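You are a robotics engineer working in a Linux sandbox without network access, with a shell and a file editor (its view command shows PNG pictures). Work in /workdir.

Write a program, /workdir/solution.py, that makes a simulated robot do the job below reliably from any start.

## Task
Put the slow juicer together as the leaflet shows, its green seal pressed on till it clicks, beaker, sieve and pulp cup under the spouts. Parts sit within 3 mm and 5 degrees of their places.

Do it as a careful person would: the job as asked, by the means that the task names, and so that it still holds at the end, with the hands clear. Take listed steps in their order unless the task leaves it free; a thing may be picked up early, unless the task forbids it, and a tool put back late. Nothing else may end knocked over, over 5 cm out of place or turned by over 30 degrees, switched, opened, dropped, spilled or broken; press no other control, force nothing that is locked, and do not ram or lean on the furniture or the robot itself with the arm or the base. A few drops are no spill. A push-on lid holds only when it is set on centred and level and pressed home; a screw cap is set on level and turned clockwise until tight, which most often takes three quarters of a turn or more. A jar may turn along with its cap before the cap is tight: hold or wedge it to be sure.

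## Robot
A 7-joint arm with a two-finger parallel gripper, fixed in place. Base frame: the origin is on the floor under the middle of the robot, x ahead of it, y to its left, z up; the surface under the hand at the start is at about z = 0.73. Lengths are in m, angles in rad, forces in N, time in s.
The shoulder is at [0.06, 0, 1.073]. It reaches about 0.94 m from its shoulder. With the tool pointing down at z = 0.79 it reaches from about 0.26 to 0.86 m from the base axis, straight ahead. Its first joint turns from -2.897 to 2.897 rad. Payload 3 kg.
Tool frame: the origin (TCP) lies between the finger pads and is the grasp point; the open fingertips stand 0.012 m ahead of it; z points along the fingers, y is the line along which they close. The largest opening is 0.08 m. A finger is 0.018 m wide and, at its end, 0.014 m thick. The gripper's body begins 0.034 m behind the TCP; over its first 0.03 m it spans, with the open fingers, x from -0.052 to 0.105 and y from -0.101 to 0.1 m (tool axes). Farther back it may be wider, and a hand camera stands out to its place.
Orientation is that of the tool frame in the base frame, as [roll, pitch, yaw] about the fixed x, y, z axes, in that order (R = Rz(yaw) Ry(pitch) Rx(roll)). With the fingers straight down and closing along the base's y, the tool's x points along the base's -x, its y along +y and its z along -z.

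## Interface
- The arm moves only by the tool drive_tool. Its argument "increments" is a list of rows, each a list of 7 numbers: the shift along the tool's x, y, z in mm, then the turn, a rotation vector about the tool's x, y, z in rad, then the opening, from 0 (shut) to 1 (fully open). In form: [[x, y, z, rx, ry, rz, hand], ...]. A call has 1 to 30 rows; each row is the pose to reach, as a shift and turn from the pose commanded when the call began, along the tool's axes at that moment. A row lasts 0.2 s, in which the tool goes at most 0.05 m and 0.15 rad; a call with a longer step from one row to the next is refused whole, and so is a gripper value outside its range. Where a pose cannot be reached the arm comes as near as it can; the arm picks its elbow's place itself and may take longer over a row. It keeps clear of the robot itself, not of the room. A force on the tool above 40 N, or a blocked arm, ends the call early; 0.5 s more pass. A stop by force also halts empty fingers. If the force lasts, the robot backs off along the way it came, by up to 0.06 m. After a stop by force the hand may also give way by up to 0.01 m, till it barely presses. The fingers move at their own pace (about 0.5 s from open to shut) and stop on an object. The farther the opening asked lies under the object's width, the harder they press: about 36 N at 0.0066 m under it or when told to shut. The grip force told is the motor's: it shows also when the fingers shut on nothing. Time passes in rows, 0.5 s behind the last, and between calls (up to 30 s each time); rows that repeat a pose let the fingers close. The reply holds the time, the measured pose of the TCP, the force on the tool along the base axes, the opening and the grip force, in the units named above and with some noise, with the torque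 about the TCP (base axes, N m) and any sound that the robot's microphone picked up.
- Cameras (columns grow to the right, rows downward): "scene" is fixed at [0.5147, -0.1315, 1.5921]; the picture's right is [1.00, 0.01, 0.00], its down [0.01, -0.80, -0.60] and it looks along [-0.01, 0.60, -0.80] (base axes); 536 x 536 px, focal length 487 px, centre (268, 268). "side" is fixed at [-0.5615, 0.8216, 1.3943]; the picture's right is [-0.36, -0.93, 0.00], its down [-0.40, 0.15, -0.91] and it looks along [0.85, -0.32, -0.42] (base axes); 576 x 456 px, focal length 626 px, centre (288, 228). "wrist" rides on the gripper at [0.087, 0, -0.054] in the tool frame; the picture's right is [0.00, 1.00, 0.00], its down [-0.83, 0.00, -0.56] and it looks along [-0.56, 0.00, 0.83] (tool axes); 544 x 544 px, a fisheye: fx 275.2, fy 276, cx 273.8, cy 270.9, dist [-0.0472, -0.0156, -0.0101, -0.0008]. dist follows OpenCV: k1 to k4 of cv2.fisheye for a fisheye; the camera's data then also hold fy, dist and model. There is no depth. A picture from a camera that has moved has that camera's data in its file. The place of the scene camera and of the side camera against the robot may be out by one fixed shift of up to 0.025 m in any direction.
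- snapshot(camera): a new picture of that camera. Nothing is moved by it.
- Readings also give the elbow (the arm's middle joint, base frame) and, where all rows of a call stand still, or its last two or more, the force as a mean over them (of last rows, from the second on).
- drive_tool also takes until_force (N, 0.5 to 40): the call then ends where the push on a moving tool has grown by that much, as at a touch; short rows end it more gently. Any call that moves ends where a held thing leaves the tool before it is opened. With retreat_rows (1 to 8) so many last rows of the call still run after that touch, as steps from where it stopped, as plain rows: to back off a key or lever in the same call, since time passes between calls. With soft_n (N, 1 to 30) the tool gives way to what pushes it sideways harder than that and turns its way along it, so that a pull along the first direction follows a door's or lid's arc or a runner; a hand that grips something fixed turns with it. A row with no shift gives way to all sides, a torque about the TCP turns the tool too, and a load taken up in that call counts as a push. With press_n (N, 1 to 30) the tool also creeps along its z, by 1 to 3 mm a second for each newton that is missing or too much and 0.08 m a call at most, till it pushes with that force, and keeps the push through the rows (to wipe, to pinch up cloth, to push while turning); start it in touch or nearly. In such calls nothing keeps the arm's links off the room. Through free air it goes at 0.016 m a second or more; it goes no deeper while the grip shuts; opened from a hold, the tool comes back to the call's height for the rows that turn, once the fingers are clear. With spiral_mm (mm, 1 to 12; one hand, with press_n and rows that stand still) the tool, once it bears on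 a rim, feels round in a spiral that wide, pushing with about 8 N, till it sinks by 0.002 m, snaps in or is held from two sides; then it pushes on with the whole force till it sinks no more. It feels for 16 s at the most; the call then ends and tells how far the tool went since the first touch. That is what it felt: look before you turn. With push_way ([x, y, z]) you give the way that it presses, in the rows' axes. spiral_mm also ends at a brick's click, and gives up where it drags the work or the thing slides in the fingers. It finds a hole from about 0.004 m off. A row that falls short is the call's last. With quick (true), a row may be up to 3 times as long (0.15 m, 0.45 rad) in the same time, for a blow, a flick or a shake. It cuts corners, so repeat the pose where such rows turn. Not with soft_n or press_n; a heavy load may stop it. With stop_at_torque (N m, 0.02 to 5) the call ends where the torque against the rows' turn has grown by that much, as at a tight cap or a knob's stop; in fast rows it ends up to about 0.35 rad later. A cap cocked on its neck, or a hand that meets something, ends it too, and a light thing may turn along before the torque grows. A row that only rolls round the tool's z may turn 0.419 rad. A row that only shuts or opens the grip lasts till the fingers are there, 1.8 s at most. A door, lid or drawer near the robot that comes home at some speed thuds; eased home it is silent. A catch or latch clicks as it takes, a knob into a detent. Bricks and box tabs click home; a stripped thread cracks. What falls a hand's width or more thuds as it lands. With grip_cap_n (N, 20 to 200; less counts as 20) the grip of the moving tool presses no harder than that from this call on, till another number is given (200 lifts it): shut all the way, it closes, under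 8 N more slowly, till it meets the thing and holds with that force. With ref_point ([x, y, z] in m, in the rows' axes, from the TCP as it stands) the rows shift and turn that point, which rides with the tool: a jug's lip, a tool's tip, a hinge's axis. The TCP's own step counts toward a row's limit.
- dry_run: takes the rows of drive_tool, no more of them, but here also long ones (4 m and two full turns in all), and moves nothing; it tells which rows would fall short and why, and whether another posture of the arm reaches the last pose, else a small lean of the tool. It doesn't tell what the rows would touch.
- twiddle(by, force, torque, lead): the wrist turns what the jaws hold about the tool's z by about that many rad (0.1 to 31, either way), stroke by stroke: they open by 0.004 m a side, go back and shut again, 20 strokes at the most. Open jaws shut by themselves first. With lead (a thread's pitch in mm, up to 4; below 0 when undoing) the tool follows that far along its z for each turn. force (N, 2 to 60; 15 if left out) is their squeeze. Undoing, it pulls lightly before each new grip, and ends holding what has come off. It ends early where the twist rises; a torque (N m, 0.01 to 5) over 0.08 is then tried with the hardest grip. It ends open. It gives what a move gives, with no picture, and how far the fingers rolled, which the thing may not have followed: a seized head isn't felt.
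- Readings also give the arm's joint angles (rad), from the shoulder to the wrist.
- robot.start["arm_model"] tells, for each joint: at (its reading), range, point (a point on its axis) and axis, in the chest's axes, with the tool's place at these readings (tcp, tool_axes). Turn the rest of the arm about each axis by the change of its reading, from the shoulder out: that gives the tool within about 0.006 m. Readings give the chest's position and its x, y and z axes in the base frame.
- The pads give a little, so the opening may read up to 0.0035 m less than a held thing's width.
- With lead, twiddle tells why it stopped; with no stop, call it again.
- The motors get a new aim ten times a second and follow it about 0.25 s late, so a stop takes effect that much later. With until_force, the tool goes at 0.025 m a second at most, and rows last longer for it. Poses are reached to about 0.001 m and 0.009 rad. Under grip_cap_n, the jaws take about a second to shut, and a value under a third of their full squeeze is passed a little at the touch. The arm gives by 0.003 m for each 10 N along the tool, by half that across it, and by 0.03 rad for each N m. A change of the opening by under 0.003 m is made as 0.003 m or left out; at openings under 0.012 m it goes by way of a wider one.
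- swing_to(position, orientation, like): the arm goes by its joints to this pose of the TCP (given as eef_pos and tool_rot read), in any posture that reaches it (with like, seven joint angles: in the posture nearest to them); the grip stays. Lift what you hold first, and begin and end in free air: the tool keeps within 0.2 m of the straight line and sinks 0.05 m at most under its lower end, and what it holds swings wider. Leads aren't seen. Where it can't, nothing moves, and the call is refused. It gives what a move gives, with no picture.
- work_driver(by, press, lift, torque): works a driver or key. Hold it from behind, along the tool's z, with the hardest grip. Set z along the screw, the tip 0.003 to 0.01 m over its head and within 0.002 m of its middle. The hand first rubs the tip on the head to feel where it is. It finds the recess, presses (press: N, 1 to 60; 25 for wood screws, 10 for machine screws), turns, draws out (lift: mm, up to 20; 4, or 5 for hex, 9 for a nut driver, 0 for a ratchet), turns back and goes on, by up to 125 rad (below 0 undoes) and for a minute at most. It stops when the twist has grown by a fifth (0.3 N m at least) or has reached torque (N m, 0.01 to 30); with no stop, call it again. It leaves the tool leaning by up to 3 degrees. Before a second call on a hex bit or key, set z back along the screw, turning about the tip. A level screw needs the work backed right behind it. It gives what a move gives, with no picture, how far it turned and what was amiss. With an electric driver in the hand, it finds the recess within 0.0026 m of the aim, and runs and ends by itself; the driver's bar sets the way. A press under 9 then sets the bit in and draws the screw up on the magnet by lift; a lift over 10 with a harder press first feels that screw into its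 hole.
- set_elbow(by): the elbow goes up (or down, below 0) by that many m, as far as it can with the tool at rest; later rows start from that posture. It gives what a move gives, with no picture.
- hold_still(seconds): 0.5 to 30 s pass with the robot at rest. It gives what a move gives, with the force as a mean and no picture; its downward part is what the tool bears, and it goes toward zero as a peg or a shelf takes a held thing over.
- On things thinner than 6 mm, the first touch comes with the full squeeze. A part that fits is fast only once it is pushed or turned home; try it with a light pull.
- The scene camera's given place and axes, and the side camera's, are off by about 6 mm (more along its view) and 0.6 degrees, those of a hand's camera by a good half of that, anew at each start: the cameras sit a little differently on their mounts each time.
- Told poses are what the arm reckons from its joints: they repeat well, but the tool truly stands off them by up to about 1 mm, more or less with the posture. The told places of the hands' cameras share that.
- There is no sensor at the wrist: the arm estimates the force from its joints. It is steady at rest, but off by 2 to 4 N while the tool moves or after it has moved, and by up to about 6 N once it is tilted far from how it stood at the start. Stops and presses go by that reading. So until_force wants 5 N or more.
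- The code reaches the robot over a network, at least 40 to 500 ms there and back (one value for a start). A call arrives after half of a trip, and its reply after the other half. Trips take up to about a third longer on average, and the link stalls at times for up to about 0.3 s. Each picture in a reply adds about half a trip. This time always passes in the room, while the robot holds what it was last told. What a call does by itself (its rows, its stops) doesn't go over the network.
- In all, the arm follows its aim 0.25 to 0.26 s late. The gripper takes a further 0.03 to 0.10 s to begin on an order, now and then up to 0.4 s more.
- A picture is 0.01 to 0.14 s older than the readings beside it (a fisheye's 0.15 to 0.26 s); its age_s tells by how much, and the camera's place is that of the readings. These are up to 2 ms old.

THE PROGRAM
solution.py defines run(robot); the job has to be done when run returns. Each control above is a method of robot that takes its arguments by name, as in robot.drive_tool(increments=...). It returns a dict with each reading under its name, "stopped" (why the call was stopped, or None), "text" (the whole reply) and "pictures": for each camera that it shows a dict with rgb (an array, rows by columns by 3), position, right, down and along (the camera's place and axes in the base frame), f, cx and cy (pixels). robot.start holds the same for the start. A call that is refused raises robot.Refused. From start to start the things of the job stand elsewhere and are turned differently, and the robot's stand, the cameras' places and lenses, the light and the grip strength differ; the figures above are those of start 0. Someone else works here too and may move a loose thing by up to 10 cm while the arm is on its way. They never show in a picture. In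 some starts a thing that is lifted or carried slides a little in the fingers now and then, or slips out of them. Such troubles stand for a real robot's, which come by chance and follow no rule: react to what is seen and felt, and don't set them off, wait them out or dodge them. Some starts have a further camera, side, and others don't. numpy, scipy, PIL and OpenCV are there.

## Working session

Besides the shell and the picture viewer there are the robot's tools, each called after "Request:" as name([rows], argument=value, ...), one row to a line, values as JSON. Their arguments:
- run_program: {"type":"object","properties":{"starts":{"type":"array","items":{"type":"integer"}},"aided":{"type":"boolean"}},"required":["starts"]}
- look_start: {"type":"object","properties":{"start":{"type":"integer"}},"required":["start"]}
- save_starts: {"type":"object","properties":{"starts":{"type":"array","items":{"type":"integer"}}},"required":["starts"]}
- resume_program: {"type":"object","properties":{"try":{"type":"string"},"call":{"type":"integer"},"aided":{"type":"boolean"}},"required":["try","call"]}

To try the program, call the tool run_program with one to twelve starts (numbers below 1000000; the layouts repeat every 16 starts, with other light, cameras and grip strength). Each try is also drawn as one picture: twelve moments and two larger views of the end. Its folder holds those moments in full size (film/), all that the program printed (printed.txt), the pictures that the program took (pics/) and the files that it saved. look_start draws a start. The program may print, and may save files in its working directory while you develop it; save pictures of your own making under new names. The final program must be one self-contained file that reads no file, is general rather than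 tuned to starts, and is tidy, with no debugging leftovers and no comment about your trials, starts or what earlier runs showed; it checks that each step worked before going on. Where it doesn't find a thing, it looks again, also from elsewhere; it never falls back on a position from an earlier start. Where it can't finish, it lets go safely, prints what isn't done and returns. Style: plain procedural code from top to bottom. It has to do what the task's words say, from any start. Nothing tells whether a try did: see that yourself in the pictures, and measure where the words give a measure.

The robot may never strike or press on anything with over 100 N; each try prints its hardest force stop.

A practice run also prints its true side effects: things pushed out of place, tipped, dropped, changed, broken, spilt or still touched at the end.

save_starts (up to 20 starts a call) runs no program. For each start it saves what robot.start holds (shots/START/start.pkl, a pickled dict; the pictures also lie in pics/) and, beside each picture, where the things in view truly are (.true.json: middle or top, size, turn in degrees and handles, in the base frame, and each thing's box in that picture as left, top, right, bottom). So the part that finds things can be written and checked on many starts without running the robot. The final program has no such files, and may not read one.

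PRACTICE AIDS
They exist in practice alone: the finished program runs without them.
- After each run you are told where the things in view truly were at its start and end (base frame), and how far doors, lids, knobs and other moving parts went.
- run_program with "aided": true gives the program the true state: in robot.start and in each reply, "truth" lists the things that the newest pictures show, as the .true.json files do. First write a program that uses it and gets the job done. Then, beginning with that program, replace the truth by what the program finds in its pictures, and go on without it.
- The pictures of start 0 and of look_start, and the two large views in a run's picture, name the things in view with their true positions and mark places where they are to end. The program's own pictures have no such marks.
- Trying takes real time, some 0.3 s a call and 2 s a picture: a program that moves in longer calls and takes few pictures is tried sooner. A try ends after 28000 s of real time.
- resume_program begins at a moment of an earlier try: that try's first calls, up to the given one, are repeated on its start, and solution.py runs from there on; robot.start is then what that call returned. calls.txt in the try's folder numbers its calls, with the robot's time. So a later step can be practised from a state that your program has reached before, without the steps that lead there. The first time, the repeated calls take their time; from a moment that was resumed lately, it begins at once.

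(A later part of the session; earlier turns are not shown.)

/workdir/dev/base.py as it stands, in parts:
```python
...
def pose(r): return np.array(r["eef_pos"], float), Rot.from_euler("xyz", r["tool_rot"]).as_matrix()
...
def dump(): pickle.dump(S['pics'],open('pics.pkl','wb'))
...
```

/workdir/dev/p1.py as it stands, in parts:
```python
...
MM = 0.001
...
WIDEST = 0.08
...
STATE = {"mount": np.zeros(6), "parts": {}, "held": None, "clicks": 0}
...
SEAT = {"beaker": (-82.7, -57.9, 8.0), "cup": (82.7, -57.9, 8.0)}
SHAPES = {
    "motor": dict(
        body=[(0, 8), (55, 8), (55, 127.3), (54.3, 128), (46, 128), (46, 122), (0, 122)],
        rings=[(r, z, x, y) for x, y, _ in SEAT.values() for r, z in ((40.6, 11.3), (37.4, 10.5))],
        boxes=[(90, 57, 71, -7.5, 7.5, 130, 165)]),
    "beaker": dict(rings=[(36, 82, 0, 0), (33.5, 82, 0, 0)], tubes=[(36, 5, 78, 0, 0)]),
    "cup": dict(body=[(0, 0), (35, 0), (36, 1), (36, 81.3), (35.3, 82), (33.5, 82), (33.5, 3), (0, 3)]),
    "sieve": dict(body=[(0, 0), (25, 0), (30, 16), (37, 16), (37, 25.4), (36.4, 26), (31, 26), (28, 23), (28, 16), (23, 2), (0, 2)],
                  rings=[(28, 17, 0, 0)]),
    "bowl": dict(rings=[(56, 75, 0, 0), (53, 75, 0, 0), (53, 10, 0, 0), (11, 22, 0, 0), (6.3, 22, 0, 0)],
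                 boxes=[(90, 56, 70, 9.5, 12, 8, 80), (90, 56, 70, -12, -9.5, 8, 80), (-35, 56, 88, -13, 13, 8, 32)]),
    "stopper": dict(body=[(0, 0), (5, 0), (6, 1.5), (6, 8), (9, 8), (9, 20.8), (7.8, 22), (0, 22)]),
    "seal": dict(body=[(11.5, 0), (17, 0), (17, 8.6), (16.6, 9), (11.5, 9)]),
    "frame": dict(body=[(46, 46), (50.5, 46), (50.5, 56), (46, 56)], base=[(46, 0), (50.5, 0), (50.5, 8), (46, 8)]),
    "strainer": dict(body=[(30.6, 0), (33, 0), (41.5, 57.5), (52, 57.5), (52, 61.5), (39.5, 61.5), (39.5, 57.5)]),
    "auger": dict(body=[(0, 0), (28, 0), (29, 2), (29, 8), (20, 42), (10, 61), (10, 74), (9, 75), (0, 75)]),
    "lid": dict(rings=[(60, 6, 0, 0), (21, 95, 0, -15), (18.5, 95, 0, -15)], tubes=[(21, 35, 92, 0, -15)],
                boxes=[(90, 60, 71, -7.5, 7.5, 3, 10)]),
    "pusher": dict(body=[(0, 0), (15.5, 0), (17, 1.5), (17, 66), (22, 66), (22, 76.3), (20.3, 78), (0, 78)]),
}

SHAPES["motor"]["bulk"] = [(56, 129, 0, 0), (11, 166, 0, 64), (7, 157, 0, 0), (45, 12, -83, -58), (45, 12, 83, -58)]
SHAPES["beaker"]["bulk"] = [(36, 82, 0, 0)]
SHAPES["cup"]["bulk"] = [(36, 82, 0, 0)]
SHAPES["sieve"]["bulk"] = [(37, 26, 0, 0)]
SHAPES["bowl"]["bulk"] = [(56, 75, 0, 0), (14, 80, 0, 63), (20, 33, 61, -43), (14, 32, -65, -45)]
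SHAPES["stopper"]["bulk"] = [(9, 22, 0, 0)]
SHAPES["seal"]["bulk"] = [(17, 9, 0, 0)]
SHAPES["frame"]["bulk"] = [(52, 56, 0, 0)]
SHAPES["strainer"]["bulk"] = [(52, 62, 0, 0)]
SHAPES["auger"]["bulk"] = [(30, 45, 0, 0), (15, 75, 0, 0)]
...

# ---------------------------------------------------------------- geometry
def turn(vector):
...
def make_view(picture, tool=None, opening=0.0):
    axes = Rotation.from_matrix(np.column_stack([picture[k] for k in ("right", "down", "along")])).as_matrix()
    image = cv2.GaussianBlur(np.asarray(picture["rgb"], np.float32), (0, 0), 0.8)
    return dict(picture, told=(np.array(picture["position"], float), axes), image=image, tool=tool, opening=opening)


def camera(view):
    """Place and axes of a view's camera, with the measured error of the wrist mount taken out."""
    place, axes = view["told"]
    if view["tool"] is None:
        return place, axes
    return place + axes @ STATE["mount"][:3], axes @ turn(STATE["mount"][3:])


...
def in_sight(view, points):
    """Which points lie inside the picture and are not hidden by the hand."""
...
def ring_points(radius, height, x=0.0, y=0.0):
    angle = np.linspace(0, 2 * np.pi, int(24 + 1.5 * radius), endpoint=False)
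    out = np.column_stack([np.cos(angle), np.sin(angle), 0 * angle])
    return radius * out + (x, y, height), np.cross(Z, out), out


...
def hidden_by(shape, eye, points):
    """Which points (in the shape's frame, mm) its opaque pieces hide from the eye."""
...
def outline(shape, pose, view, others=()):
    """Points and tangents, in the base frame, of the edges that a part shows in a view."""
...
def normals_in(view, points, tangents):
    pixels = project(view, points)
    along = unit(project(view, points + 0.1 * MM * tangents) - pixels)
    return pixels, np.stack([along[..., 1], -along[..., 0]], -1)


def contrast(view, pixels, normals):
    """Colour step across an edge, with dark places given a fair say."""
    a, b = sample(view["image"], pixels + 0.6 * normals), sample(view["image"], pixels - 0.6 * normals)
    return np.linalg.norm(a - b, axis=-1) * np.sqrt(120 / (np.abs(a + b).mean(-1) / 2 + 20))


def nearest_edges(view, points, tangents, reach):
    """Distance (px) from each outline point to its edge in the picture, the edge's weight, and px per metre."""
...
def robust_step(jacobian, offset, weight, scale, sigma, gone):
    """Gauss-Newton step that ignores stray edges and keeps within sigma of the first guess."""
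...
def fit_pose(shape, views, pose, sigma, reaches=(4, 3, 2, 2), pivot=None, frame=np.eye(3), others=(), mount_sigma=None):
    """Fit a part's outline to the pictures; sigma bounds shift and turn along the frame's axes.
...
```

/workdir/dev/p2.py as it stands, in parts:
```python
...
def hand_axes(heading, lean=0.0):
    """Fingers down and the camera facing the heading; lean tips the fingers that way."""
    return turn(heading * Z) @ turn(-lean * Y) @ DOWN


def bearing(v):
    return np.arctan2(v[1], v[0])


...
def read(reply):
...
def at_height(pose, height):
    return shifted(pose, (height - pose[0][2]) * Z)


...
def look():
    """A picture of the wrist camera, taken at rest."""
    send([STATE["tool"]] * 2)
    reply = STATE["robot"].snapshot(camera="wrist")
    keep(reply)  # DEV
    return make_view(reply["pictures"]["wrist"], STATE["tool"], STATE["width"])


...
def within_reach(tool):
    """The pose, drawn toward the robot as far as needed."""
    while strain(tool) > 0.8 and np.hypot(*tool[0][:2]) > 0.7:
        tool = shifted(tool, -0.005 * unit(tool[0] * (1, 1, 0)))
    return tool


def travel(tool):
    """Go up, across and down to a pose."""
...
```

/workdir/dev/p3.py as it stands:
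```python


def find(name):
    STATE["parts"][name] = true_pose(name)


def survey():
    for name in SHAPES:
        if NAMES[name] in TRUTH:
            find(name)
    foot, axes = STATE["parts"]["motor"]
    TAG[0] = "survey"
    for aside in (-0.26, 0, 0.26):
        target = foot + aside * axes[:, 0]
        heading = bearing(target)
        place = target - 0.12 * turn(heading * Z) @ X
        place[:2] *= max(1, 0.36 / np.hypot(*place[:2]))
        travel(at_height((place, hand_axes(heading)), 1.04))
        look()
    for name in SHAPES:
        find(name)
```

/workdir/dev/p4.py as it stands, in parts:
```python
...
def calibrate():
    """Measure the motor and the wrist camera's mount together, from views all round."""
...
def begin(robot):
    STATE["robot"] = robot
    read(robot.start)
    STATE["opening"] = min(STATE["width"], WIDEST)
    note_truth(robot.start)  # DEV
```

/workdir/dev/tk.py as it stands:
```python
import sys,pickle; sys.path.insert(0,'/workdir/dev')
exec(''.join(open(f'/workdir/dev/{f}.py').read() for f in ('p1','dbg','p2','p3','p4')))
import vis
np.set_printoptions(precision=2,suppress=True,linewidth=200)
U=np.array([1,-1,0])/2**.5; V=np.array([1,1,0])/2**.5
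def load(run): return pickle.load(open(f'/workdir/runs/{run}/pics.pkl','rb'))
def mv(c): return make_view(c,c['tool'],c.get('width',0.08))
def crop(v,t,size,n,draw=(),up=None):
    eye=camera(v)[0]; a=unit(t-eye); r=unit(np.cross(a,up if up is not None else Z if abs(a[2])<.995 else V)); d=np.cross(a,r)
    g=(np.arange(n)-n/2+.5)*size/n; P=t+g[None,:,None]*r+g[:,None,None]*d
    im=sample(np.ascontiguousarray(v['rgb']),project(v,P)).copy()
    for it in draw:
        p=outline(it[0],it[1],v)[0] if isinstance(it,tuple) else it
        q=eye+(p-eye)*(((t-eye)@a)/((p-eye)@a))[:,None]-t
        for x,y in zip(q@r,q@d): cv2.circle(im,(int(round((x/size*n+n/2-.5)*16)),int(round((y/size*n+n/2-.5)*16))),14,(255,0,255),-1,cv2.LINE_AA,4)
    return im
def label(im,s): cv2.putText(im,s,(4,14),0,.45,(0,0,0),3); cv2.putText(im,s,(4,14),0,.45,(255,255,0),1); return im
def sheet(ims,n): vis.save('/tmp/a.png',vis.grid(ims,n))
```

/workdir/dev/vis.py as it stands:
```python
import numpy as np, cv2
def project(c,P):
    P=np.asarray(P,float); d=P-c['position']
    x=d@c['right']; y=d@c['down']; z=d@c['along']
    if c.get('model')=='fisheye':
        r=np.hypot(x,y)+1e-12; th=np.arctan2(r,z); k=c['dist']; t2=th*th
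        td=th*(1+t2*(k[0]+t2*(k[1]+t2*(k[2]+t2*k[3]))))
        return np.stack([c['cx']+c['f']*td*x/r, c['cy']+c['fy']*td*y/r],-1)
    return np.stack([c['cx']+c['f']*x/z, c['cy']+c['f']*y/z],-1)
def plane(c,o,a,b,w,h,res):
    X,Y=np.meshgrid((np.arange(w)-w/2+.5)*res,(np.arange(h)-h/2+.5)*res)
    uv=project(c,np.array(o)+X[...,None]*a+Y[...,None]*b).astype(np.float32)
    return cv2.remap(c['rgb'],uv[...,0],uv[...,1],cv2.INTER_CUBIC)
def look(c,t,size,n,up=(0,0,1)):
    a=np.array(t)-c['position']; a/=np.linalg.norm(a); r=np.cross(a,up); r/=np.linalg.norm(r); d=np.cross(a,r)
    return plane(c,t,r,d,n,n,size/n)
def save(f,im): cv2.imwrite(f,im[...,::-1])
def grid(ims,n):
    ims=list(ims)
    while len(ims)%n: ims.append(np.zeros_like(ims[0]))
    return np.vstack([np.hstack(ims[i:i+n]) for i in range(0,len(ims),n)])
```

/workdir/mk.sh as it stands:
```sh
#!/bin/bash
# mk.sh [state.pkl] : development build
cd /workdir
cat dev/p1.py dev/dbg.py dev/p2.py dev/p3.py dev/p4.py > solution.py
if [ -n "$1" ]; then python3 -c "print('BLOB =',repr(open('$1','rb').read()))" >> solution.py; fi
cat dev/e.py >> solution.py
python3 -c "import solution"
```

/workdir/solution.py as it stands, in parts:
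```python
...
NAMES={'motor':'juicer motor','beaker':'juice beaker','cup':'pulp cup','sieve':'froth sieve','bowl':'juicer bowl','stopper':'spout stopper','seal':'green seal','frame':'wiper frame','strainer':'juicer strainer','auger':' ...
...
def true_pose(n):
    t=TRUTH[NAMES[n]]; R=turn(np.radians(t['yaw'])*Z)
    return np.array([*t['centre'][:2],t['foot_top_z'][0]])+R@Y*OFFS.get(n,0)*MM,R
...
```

View /tmp/a.png

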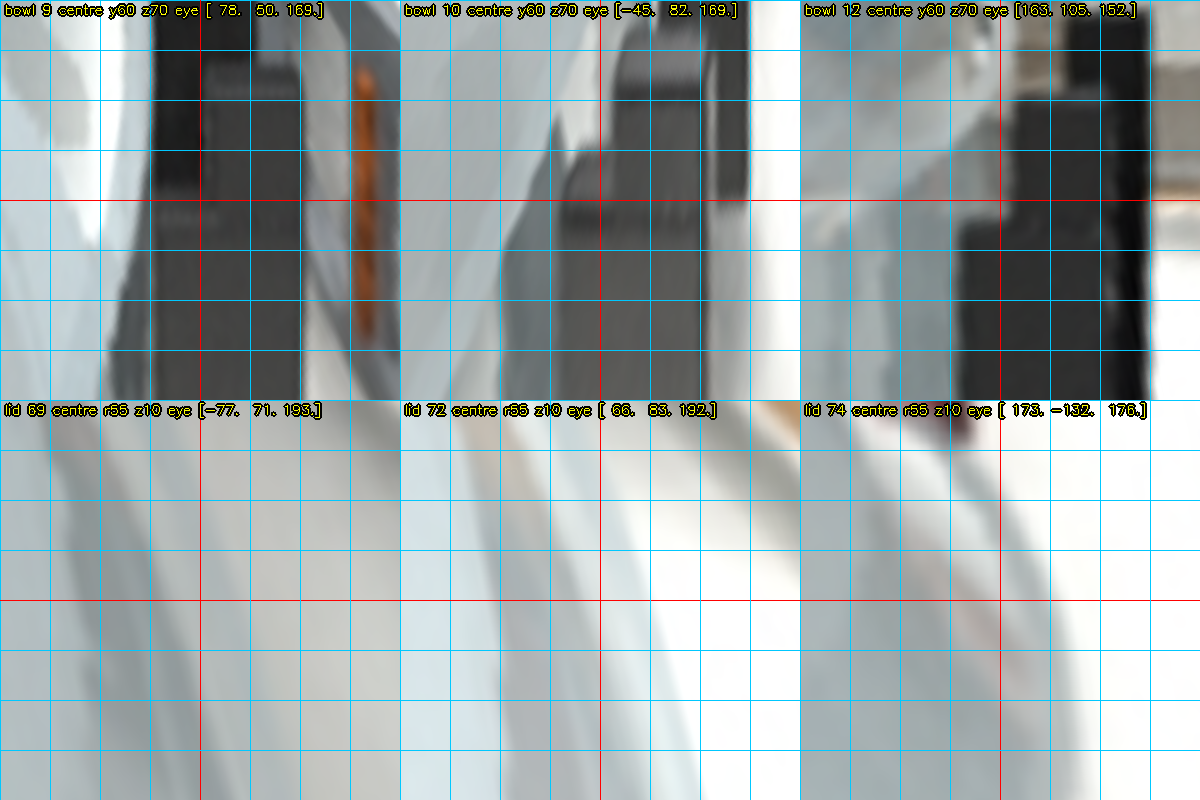

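```bash
cd /workdir; cat > dev/tune.py <<'E'
exec(open('/workdir/dev/tk.py').read())
P,T=pickle.load(open('/workdir/runs/005_start14/parts.pkl','rb'))
TRUTH.update(T); STATE['mount']=pickle.load(open('/workdir/dev/mount14.pkl','rb'))
VIEWS={n:[make_view(c,c['tool'],.08) for c in P if c['name']==NAMES[n]] for n in SHAPES}
def tune_ring(shape,pose,views,ring,half=None,free=(1,1,1,1)):
    r=np.array(ring,float)
    for reach in (2,2,1.5,1.5):
        rows=[]
        for v in views:
            p,t,out=ring_points(*r); eye=(camera(v)[0]-pose[0])@pose[1]/MM
            k=~hidden_by(shape,eye,p)
            if half: k&=half*((eye-p)*out).sum(1)>0
            p,t,out=pose[0]+p*MM@pose[1].T,t@pose[1].T,out@pose[1].T; k&=in_sight(v,p)
            if k.sum()<3: continue
            o,w,s=nearest_edges(v,p[k],t[k],reach)
            rows.append((np.column_stack([(s*out[k]).sum(1),s@pose[1][:,2],s@pose[1][:,0],s@pose[1][:,1]])*MM,o,w))
        if not rows: return r,0
        J,o,w=(np.concatenate(c) for c in zip(*rows))
        st_=robust_step(J,o,w,.5*reach,np.maximum(np.array(free)*2.,1e-5),np.zeros(4)); r+=st_
    return r,np.mean(w*(np.abs(o-J@st_)<.9))
def fitted(n,sig=None):
    return fit_pose(SHAPES[n],VIEWS[n],true_pose(n),sig or (.005,.005,.00001,0,0,.05 if 'boxes' in SHAPES[n] else 0),(6,4,3,2,2))
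E
python3 - <<'E'
exec(open('dev/tune.py').read())
for n in SHAPES:
    tp=true_pose(n); pose,s=fitted(n); pz,s2=fitted(n,(.005,.005,.005,0,0,.05 if 'boxes' in SHAPES[n] else 0))
    print(n,'fit-truth',(pose[0]-tp[0])@tp[1]*1000,round(s,2),'free z',(pz[0]-tp[0])@tp[1]*1000,round(s2,2))
    rings=list(SHAPES[n].get('rings',[]))+[(r,z,0,0) for k in('body','base') for r,z in SHAPES[n].get(k,[]) if r>0]
    for ring in rings:
        a=tune_ring(SHAPES[n],pose,VIEWS[n],ring)
        if a[1]>0: print('    ',ring,'->',a[0].round(1),round(a[1],2))
E
```

```text
motor fit-truth [ 1.01  0.   -0.  ] 0.78 free z [ 0.99 -0.01 -0.27] 0.79
     (40.6, 11.3, -82.7, -57.9) -> [ 40.8  11.7 -82.7 -57.9] 0.84
     (37.4, 10.5, -82.7, -57.9) -> [ 36.9  10.8 -82.8 -58. ] 0.91
     (40.6, 11.3, 82.7, -57.9) -> [ 40.8  11.7  82.9 -57.8] 0.93
     (37.4, 10.5, 82.7, -57.9) -> [ 37.1  10.1  82.9 -58.2] 0.91
     (55, 8, 0, 0) -> [55.   8.3 -0.   0.1] 0.89
     (55, 127.3, 0, 0) -> [ 54.8 127.3  -0.1   0.1] 0.76
     (54.3, 128, 0, 0) -> [ 54.8 127.3  -0.1   0.1] 0.76
     (46, 128, 0, 0) -> [ 47.3 127.6  -0.1   0.1] 0.57
beaker fit-truth [ 0.06  0.63 -0.  ] 0.55 free z [ 0.07  0.68 -0.43] 0.61
     (36, 82, 0, 0) -> [35.9 82.  -0.   0.1] 0.69
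     (33.5, 82, 0, 0) -> [32.9 81.9  0.1 -0.1] 0.63
cup fit-truth [-0.14 -0.71 -0.  ] 0.47 free z [-0.13 -0.77 -0.23] 0.49
     (36, 1, 0, 0) -> [35.4  2.1 -0.5 -0.2] 0.76
     (36, 81.3, 0, 0) -> [35.7 81.4 -0.1 -0.3] 0.81
     (35.3, 82, 0, 0) -> [35.7 81.4 -0.1 -0.3] 0.81
     (33.5, 82, 0, 0) -> [32.7 81.8 -0.2 -0.2] 0.74
     (33.5, 3, 0, 0) -> [33.1  3.5 -0.1 -0.6] 0.47
sieve fit-truth [ 0.64  0.13 -0.  ] 0.81 free z [ 0.64  0.13 -0.29] 0.85
     (28, 17, 0, 0) -> [28.1 15.8 -0.   0. ] 0.76
     (25, 0, 0, 0) -> [26.8  0.6 -0.2 -0. ] 0.66
     (37, 16, 0, 0) -> [36.6 15.2 -0.  -0.1] 0.92
     (37, 25.4, 0, 0) -> [36.8 25.5  0.   0. ] 0.92
     (36.4, 26, 0, 0) -> [36.8 25.5  0.   0. ] 0.92
     (31, 26, 0, 0) -> [30.7 26.   0.1 -0. ] 0.52
     (28, 23, 0, 0) -> [27.8 22.4  0.  -0. ] 0.96
     (28, 16, 0, 0) -> [28.1 15.8  0.   0. ] 0.76
     (23, 2, 0, 0) -> [26.6  0.6 -0.  -0.2] 0.68
bowl fit-truth [ 0.13  0.17 -0.  ] 0.53 free z [ 0.1   0.17 -0.32] 0.54
     (56, 75, 0, 0) -> [55.8 74.9 -0.  -0. ] 0.69
     (53, 75, 0, 0) -> [52.8 74.6 -0.   0. ] 0.53
     (53, 10, 0, 0) -> [52.7 10.4  0.   0.1] 0.51
     (11, 22, 0, 0) -> [11.1 21.7  0.1  0.1] 0.68
     (6.3, 22, 0, 0) -> [ 6.4 21.8  0.   0. ] 0.85
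stopper fit-truth [ 1.11  0.07 -0.  ] 0.66 free z [ 1.11  0.19 -0.62] 0.78
     (5, 0, 0, 0) -> [ 5.8  1.1 -0.   0.1] 0.92
     (6, 1.5, 0, 0) -> [ 6.   1.4 -0.   0.1] 0.95
     (9, 8, 0, 0) -> [ 8.5  7.6 -0.1 -0. ] 0.6
     (9, 20.8, 0, 0) -> [ 8.8 20.3  0.   0.1] 0.82
     (7.8, 22, 0, 0) -> [ 8.8 20.3  0.   0.1] 0.82
seal fit-truth [0.09 0.69 0.  ] 0.68 free z [0.19 0.9  0.49] 0.71
     (11.5, 0, 0, 0) -> [12.   0.2 -0.   0.3] 0.74
     (17, 0, 0, 0) -> [16.5 -0.4 -0.   0.1] 0.89
     (17, 8.6, 0, 0) -> [16.8  9.1  0.1  0.2] 0.81
     (16.6, 9, 0, 0) -> [16.8  9.1  0.1  0.2] 0.79
     (11.5, 9, 0, 0) -> [11.3  8.2  0.4  0.4] 0.77
frame fit-truth [ 0.69  0.78 -0.  ] 0.49 free z [ 0.67  0.73 -0.37] 0.49
     (46, 46, 0, 0) -> [45.8 45.8  0.1 -0. ] 0.74
     (50.5, 46, 0, 0) -> [50.5 46.1 -0.  -0.2] 0.74
     (50.5, 56, 0, 0) -> [50.3 55.5 -0.1 -0.2] 0.76
     (46, 56, 0, 0) -> [47.  56.2  0.1  0. ] 0.52
     (46, 0, 0, 0) -> [46.4  0.6 -0.2 -0. ] 0.82
     (50.5, 0, 0, 0) -> [51.6  3.   0.5  0.7] 0.34
     (50.5, 8, 0, 0) -> [52.   7.7 -0.1 -0.1] 0.59
     (46, 8, 0, 0) -> [46.8  7.3 -0.1 -0.1] 0.62
strainer fit-truth [ 1.56  0.3  -0.  ] 0.71 free z [ 1.43  0.28 -0.8 ] 0.75
     (30.6, 0, 0, 0) -> [30.6  0.5 -0.1  0.1] 0.9
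     (33, 0, 0, 0) -> [33.4 -0.4 -0.2  0. ] 0.91
     (52, 57.5, 0, 0) -> [51.4 57.7 -0.2  0. ] 0.84
     (52, 61.5, 0, 0) -> [51.9 60.7 -0.1  0. ] 0.87
     (39.5, 61.5, 0, 0) -> [39.1 60.3  0.   0. ] 0.66
     (39.5, 57.5, 0, 0) -> [39.5 57.2 -0.2  0.1] 0.9
auger fit-truth [ 0.14  0.12 -0.  ] 0.51 free z [0.14 0.11 0.  ] 0.51
     (28, 0, 0, 0) -> [28.   0.2 -0.1  0.4] 0.57
     (29, 2, 0, 0) -> [28.3  0.7 -0.3  0. ] 0.53
     (29, 8, 0, 0) -> [28.5  5.7  0.2 -0.8] 0.7
     (20, 42, 0, 0) -> [20.1 41.8 -0.3 -0.5] 0.46
     (10, 61, 0, 0) -> [ 9.7 60.6  0.2 -0.1] 0.71
     (10, 74, 0, 0) -> [10.  73.7  0.2 -0.1] 0.6
     (9, 75, 0, 0) -> [ 9.3 74.7  0.5 -0.4] 0.5
lid fit-truth [ 0.45 -0.94 -0.  ] 0.43 free z [ 0.42 -0.9  -0.36] 0.44
     (60, 6, 0, 0) -> [60.7  4.5  0.1  1. ] 0.44
     (21, 95, 0, -15) -> [ 21.   95.    0.  -15.1] 0.57
     (18.5, 95, 0, -15) -> [ 18.   93.8   0.3 -15. ] 0.64
pusher fit-truth [ 0.02  0.47 -0.  ] 0.39 free z [ 0.05  0.28 -0.93] 0.49
     (15.5, 0, 0, 0) -> [15.2  0.   0.1  0.1] 0.99
     (17, 1.5, 0, 0) -> [16.9  2.2  0.3 -0.2] 0.63
     (22, 66, 0, 0) -> [21.3 64.9  0.3 -0.2] 0.68
     (22, 76.3, 0, 0) -> [21.4 76.   0.2 -0.2] 0.62
     (20.3, 78, 0, 0) -> [20.1 77.5 -0.4  0.4] 0.45
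```

```bash
cd /workdir; sed -i 's/0, -15/0, -16/g' dev/p1.py dev/p4.py; python3 - <<'E'
exec(open('dev/tune.py').read())
def hough(n,pose,rr,zz,c=(0,0)):
    acc=np.zeros((len(zz),len(rr))); cnt=acc.copy()+1e-9
    ang=np.linspace(0,2*np.pi,48,endpoint=False); out=np.column_stack([np.cos(ang),np.sin(ang),0*ang]); t=np.cross(Z,out)
    for v in VIEWS[n]:
        for i,z in enumerate(zz):
            p=rr[:,None,None]*out+(c[0],c[1],z); p=pose[0]+p*MM@pose[1].T
            pix,nor=normals_in(v,p,np.broadcast_to(t@pose[1].T,p.shape)); k=in_sight(v,p)
            s=np.minimum(contrast(v,pix,nor),25); s2=np.minimum(contrast(v,pix,nor[...,::-1]*(1,-1)),25)
            acc[i]+=((s-s2)*k).sum(1); cnt[i]+=k.sum(1)
    return acc/cnt
ims=[]
for n,rr,zz in (('lid',np.arange(35,65,.25),np.arange(-2,43,.25)),('frame',np.arange(35,65,.25),np.arange(-2,43,.25)),('beaker',np.arange(20,50,.25),np.arange(-2,43,.25)),('bowl',np.arange(35,65,.25),np.arange(-2,43,.25))):
    pose,s=fitted(n); a=hough(n,pose,rr,zz); im=np.clip((a-np.percentile(a,30))/(a.max()-np.percentile(a,30)),0,1)**1.5*255
    im=cv2.cvtColor(cv2.resize(im[::-1].astype(np.uint8),None,fx=3,fy=3),cv2.COLOR_GRAY2RGB)
    for r in np.arange(np.ceil(rr[0]/5)*5,rr[-1],5): x=int((r-rr[0])*12); cv2.line(im,(x,0),(x,999),(0,90,160),1); cv2.putText(im,f'{r:.0f}',(x,30),0,.4,(255,255,0))
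    for z in np.arange(0,zz[-1],5): y=int((zz[-1]-z)*12); cv2.line(im,(0,y),(999,y),(0,90,160),1); cv2.putText(im,f'{z:.0f}',(0,y),0,.4,(255,255,0))
    ims.append(label(im,n))
sheet(ims,4)
E
```

```text
(no output)
```

View /tmp/a.png

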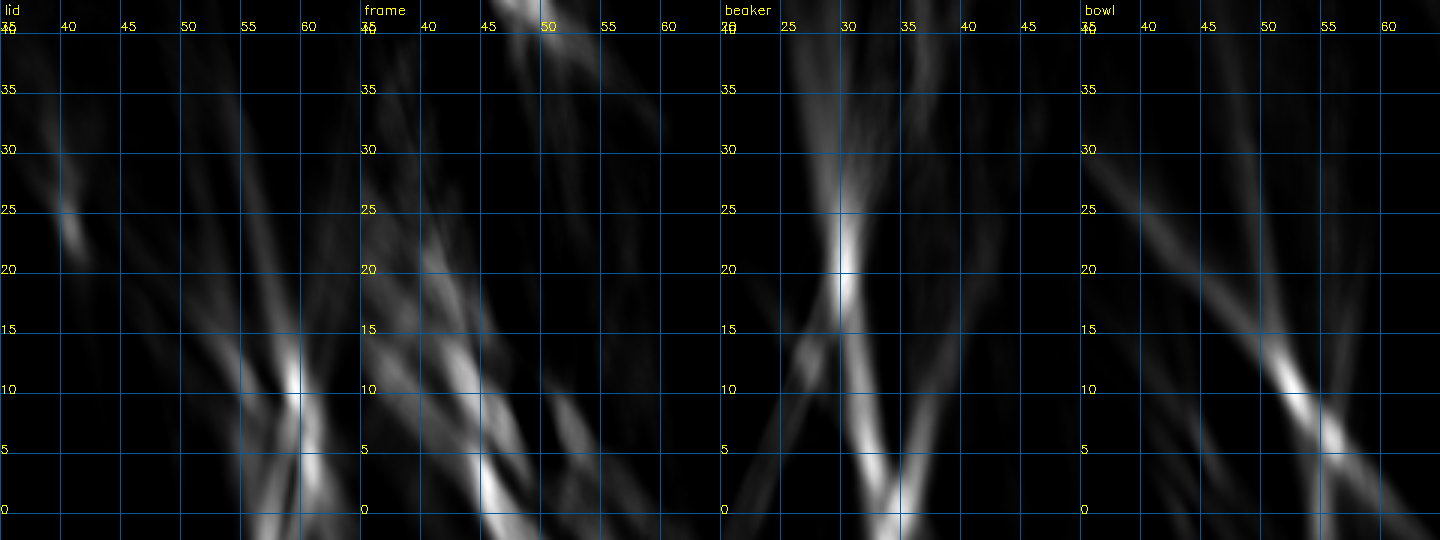

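```bash
cd /workdir; python3 - <<'E'
s=open('dev/p1.py').read()
a=s.index('SHAPES = {'); b=s.index('# ---------------------------------------------------------------- geometry')
s=s[:a]+'''SHAPES = {
    "motor": dict(body=[(0, 8), (55, 8), (55, 127.3), (54.3, 128), (46.5, 128), (46.5, 122), (0, 122)],
                  rings=[(r, z, x, y) for x, y, _ in SEAT.values() for r, z in ((40.8, 11.8), (37, 10.7))],
                  boxes=[(90, 57, 71, -7.5, 7.5, 130, 165)],
                  bulk=[(56, 129, 0, 0), (11, 166, 0, 64), (7, 157, 0, 0), (45, 12, -83, -58), (45, 12, 83, -58)]),
    "beaker": dict(rings=[(35.9, 82, 0, 0), (33, 82, 0, 0)], tubes=[(36, 5, 78, 0, 0)], bulk=[(36, 82, 0, 0)]),
    "cup": dict(body=[(0, 0), (34.5, 0), (35.9, 2), (35.9, 81.4), (35.3, 82), (33, 82), (33, 3), (0, 3)],
                bulk=[(36, 82, 0, 0)]),
    "sieve": dict(body=[(0, 0), (27, 0), (30, 15.5), (36.8, 15.5), (36.8, 25.6), (36.4, 26), (31, 26), (28, 22.7), (28, 16),
                        (26.5, 1), (0, 1)],
                  rings=[(28.1, 16.1, 0, 0)], bulk=[(37, 26, 0, 0)]),
    "bowl": dict(rings=[(55.8, 75, 0, 0), (52.8, 75, 0, 0), (52.7, 10.5, 0, 0), (11, 22, 0, 0), (6.3, 22, 0, 0)],
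                 boxes=[(90, 61, 70.5, 9.5, 12, 8, 80), (90, 61, 70.5, -12, -9.5, 8, 80), (-35, 56, 88, -13, 13, 8, 32)],
                 bulk=[(56, 75, 0, 0), (14, 80, 0, 63), (20, 33, 61, -43), (14, 32, -65, -45)]),
    "stopper": dict(body=[(0, 0), (5, 0), (6, 1.5), (6, 8), (8.8, 8), (8.8, 20.6), (7.5, 22), (0, 22)], bulk=[(9, 22, 0, 0)]),
    "seal": dict(body=[(11.6, 0), (16.8, 0), (16.8, 9), (11.6, 9)], bulk=[(17, 9, 0, 0)]),
    "frame": dict(body=[(46, 46), (50.4, 46), (50.4, 56), (46, 56)], base=[(46, 0), (52, 0), (52, 8), (46, 8)],
                  bulk=[(52, 56, 0, 0)]),
    "strainer": dict(body=[(30.6, 0), (33.2, 0), (41.5, 57.8), (51.7, 57.8), (51.9, 61), (39.3, 61), (39.4, 57.5)],
                     bulk=[(52, 62, 0, 0)]),
    "auger": dict(body=[(0, 0), (28, 0), (28.5, 6), (20, 42), (9.8, 61), (10, 74), (9, 75), (0, 75)],
                  bulk=[(30, 45, 0, 0), (15, 75, 0, 0)]),
    "lid": dict(rings=[(59.8, 10, 0, 0), (40.7, 24, 0, 0), (21, 95, 0, -16), (18, 94.5, 0, -16)], tubes=[(21, 35, 92, 0, -16)],
                boxes=[(90, 60, 71, -7.5, 7.5, 3, 10)], bulk=[(60, 25, 0, 0), (21, 95, 0, -16), (10, 10, 0, 65)]),
    "pusher": dict(body=[(0, 0), (15.2, 0), (16.9, 2.2), (16.9, 65.5), (21.5, 65.5), (21.7, 76), (20, 77.8), (0, 77.8)],
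                   bulk=[(22, 78, 0, 0)]),
}


'''+s[b:]
open('dev/p1.py','w').write(s)
exec(open('dev/tune.py').read())
ims=[]
for n,h,size in (('auger',.035,.11),('lid',.035,.17),('pusher',.04,.11),('cup',.04,.13)):
    pose,s=fitted(n); print(n,(pose[0]-true_pose(n)[0])*1000,s)
    for v in (VIEWS[n][0],VIEWS[n][2],VIEWS[n][4],VIEWS[n][5]): ims.append(label(crop(v,pose[0]+h*Z,size,330,[(SHAPES[n],pose)]),n))
sheet(ims,4)
E
```

```text
auger [ 0.07 -0.22  0.  ] 0.534705
lid [ 0.42 -0.44 -0.  ] 0.54889774
pusher [ 0.35  0.13 -0.  ] 0.6599434
cup [ 0.57 -0.57 -0.  ] 0.621955
```

View /tmp/a.png

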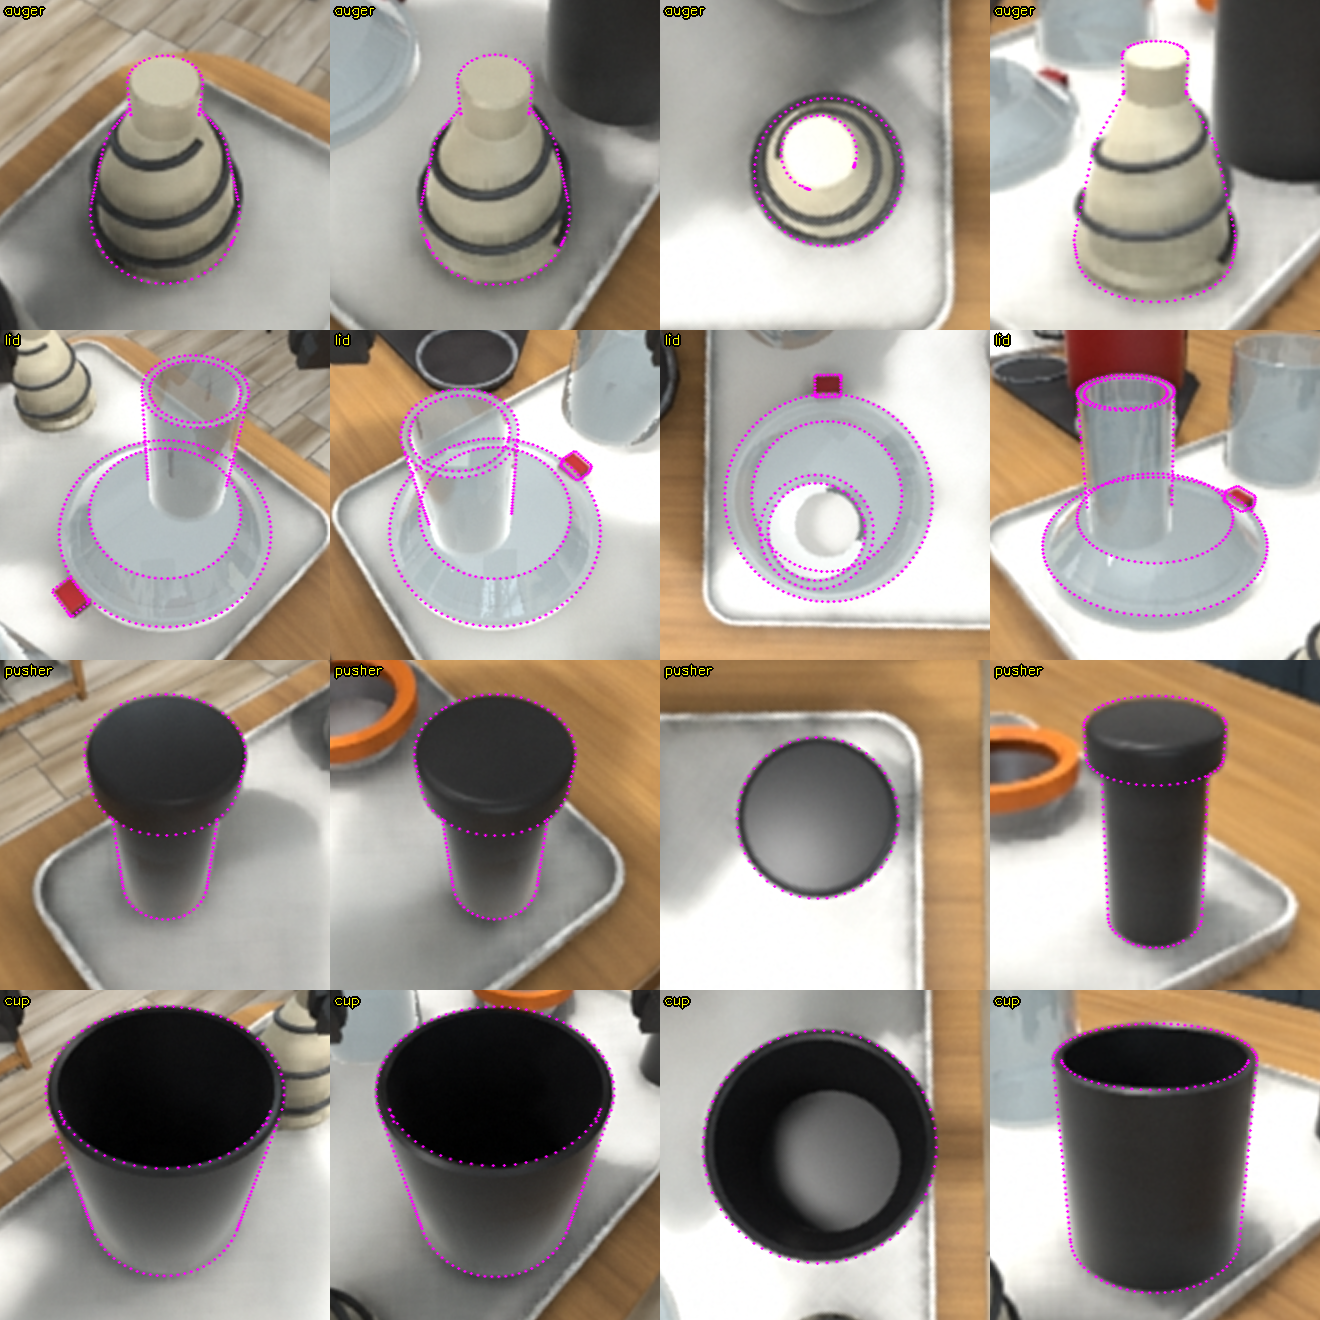

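```bash
cd /workdir; python3 - <<'E'
exec(open('dev/tune.py').read())
S=SHAPES['auger']; pose,s=fitted('auger')
def score(prof):
    S['body']=[(0,0)]+[tuple(p) for p in prof]+[(0,prof[-1][1])]; S.pop('mask',None); tot=[]
    for v in VIEWS['auger']:
        p,t=outline(S,pose,v); o,w,_=nearest_edges(v,p,t,2); tot.append(w*np.exp(-(o/.7)**2))
    return np.concatenate(tot).mean()
prof=np.array([(26.5,0),(27.3,5),(18.5,42),(9.8,60),(10,74),(9,75)],float); best=score(prof); print(best)
for step in (1,.5,.25):
  for it in range(2):
    for i in range(len(prof)):
        for j in (0,1):
            if i==0 and j==1: continue
            for sg in (1,-1):
                q=prof.copy(); q[i,j]+=sg*step*(1+j*(i in(1,2,3)))
                sc=score(q)
                if sc>best: best,prof=sc,q
print(best,prof.tolist())
E
cat > dev/e.py <<'E'


def run(robot):
    try:
        begin(robot); STATE['opening']=WIDEST
        pickle.dump(robot.start,open('start.pkl','wb'))
        find('motor'); foot,axes=STATE['parts']['motor']
        def station(u,v):
            p=foot+axes@(u,v,0); travel(within_reach(at_height((p,hand_axes(bearing(p),np.radians(-15))),1.08))); return look()
        TAG[0]='first'; station(0,-.03)
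        calibrate(); TAG[0]='survey'
        for u,v in ((-.26,-.03),(0,-.03),(.26,-.03),(.36,-.12),(.13,.1),(-.13,.1),(-.36,-.12)): station(u,v)
    finally:
        dump()
E
./mk.sh
```

```text
0.28871739904275506
0.40441437646705997 [[27.25, 0.0], [28.8, 6.5], [19.25, 44.0], [10.8, 62.0], [10.0, 73.5], [8.75, 75.0]]
```

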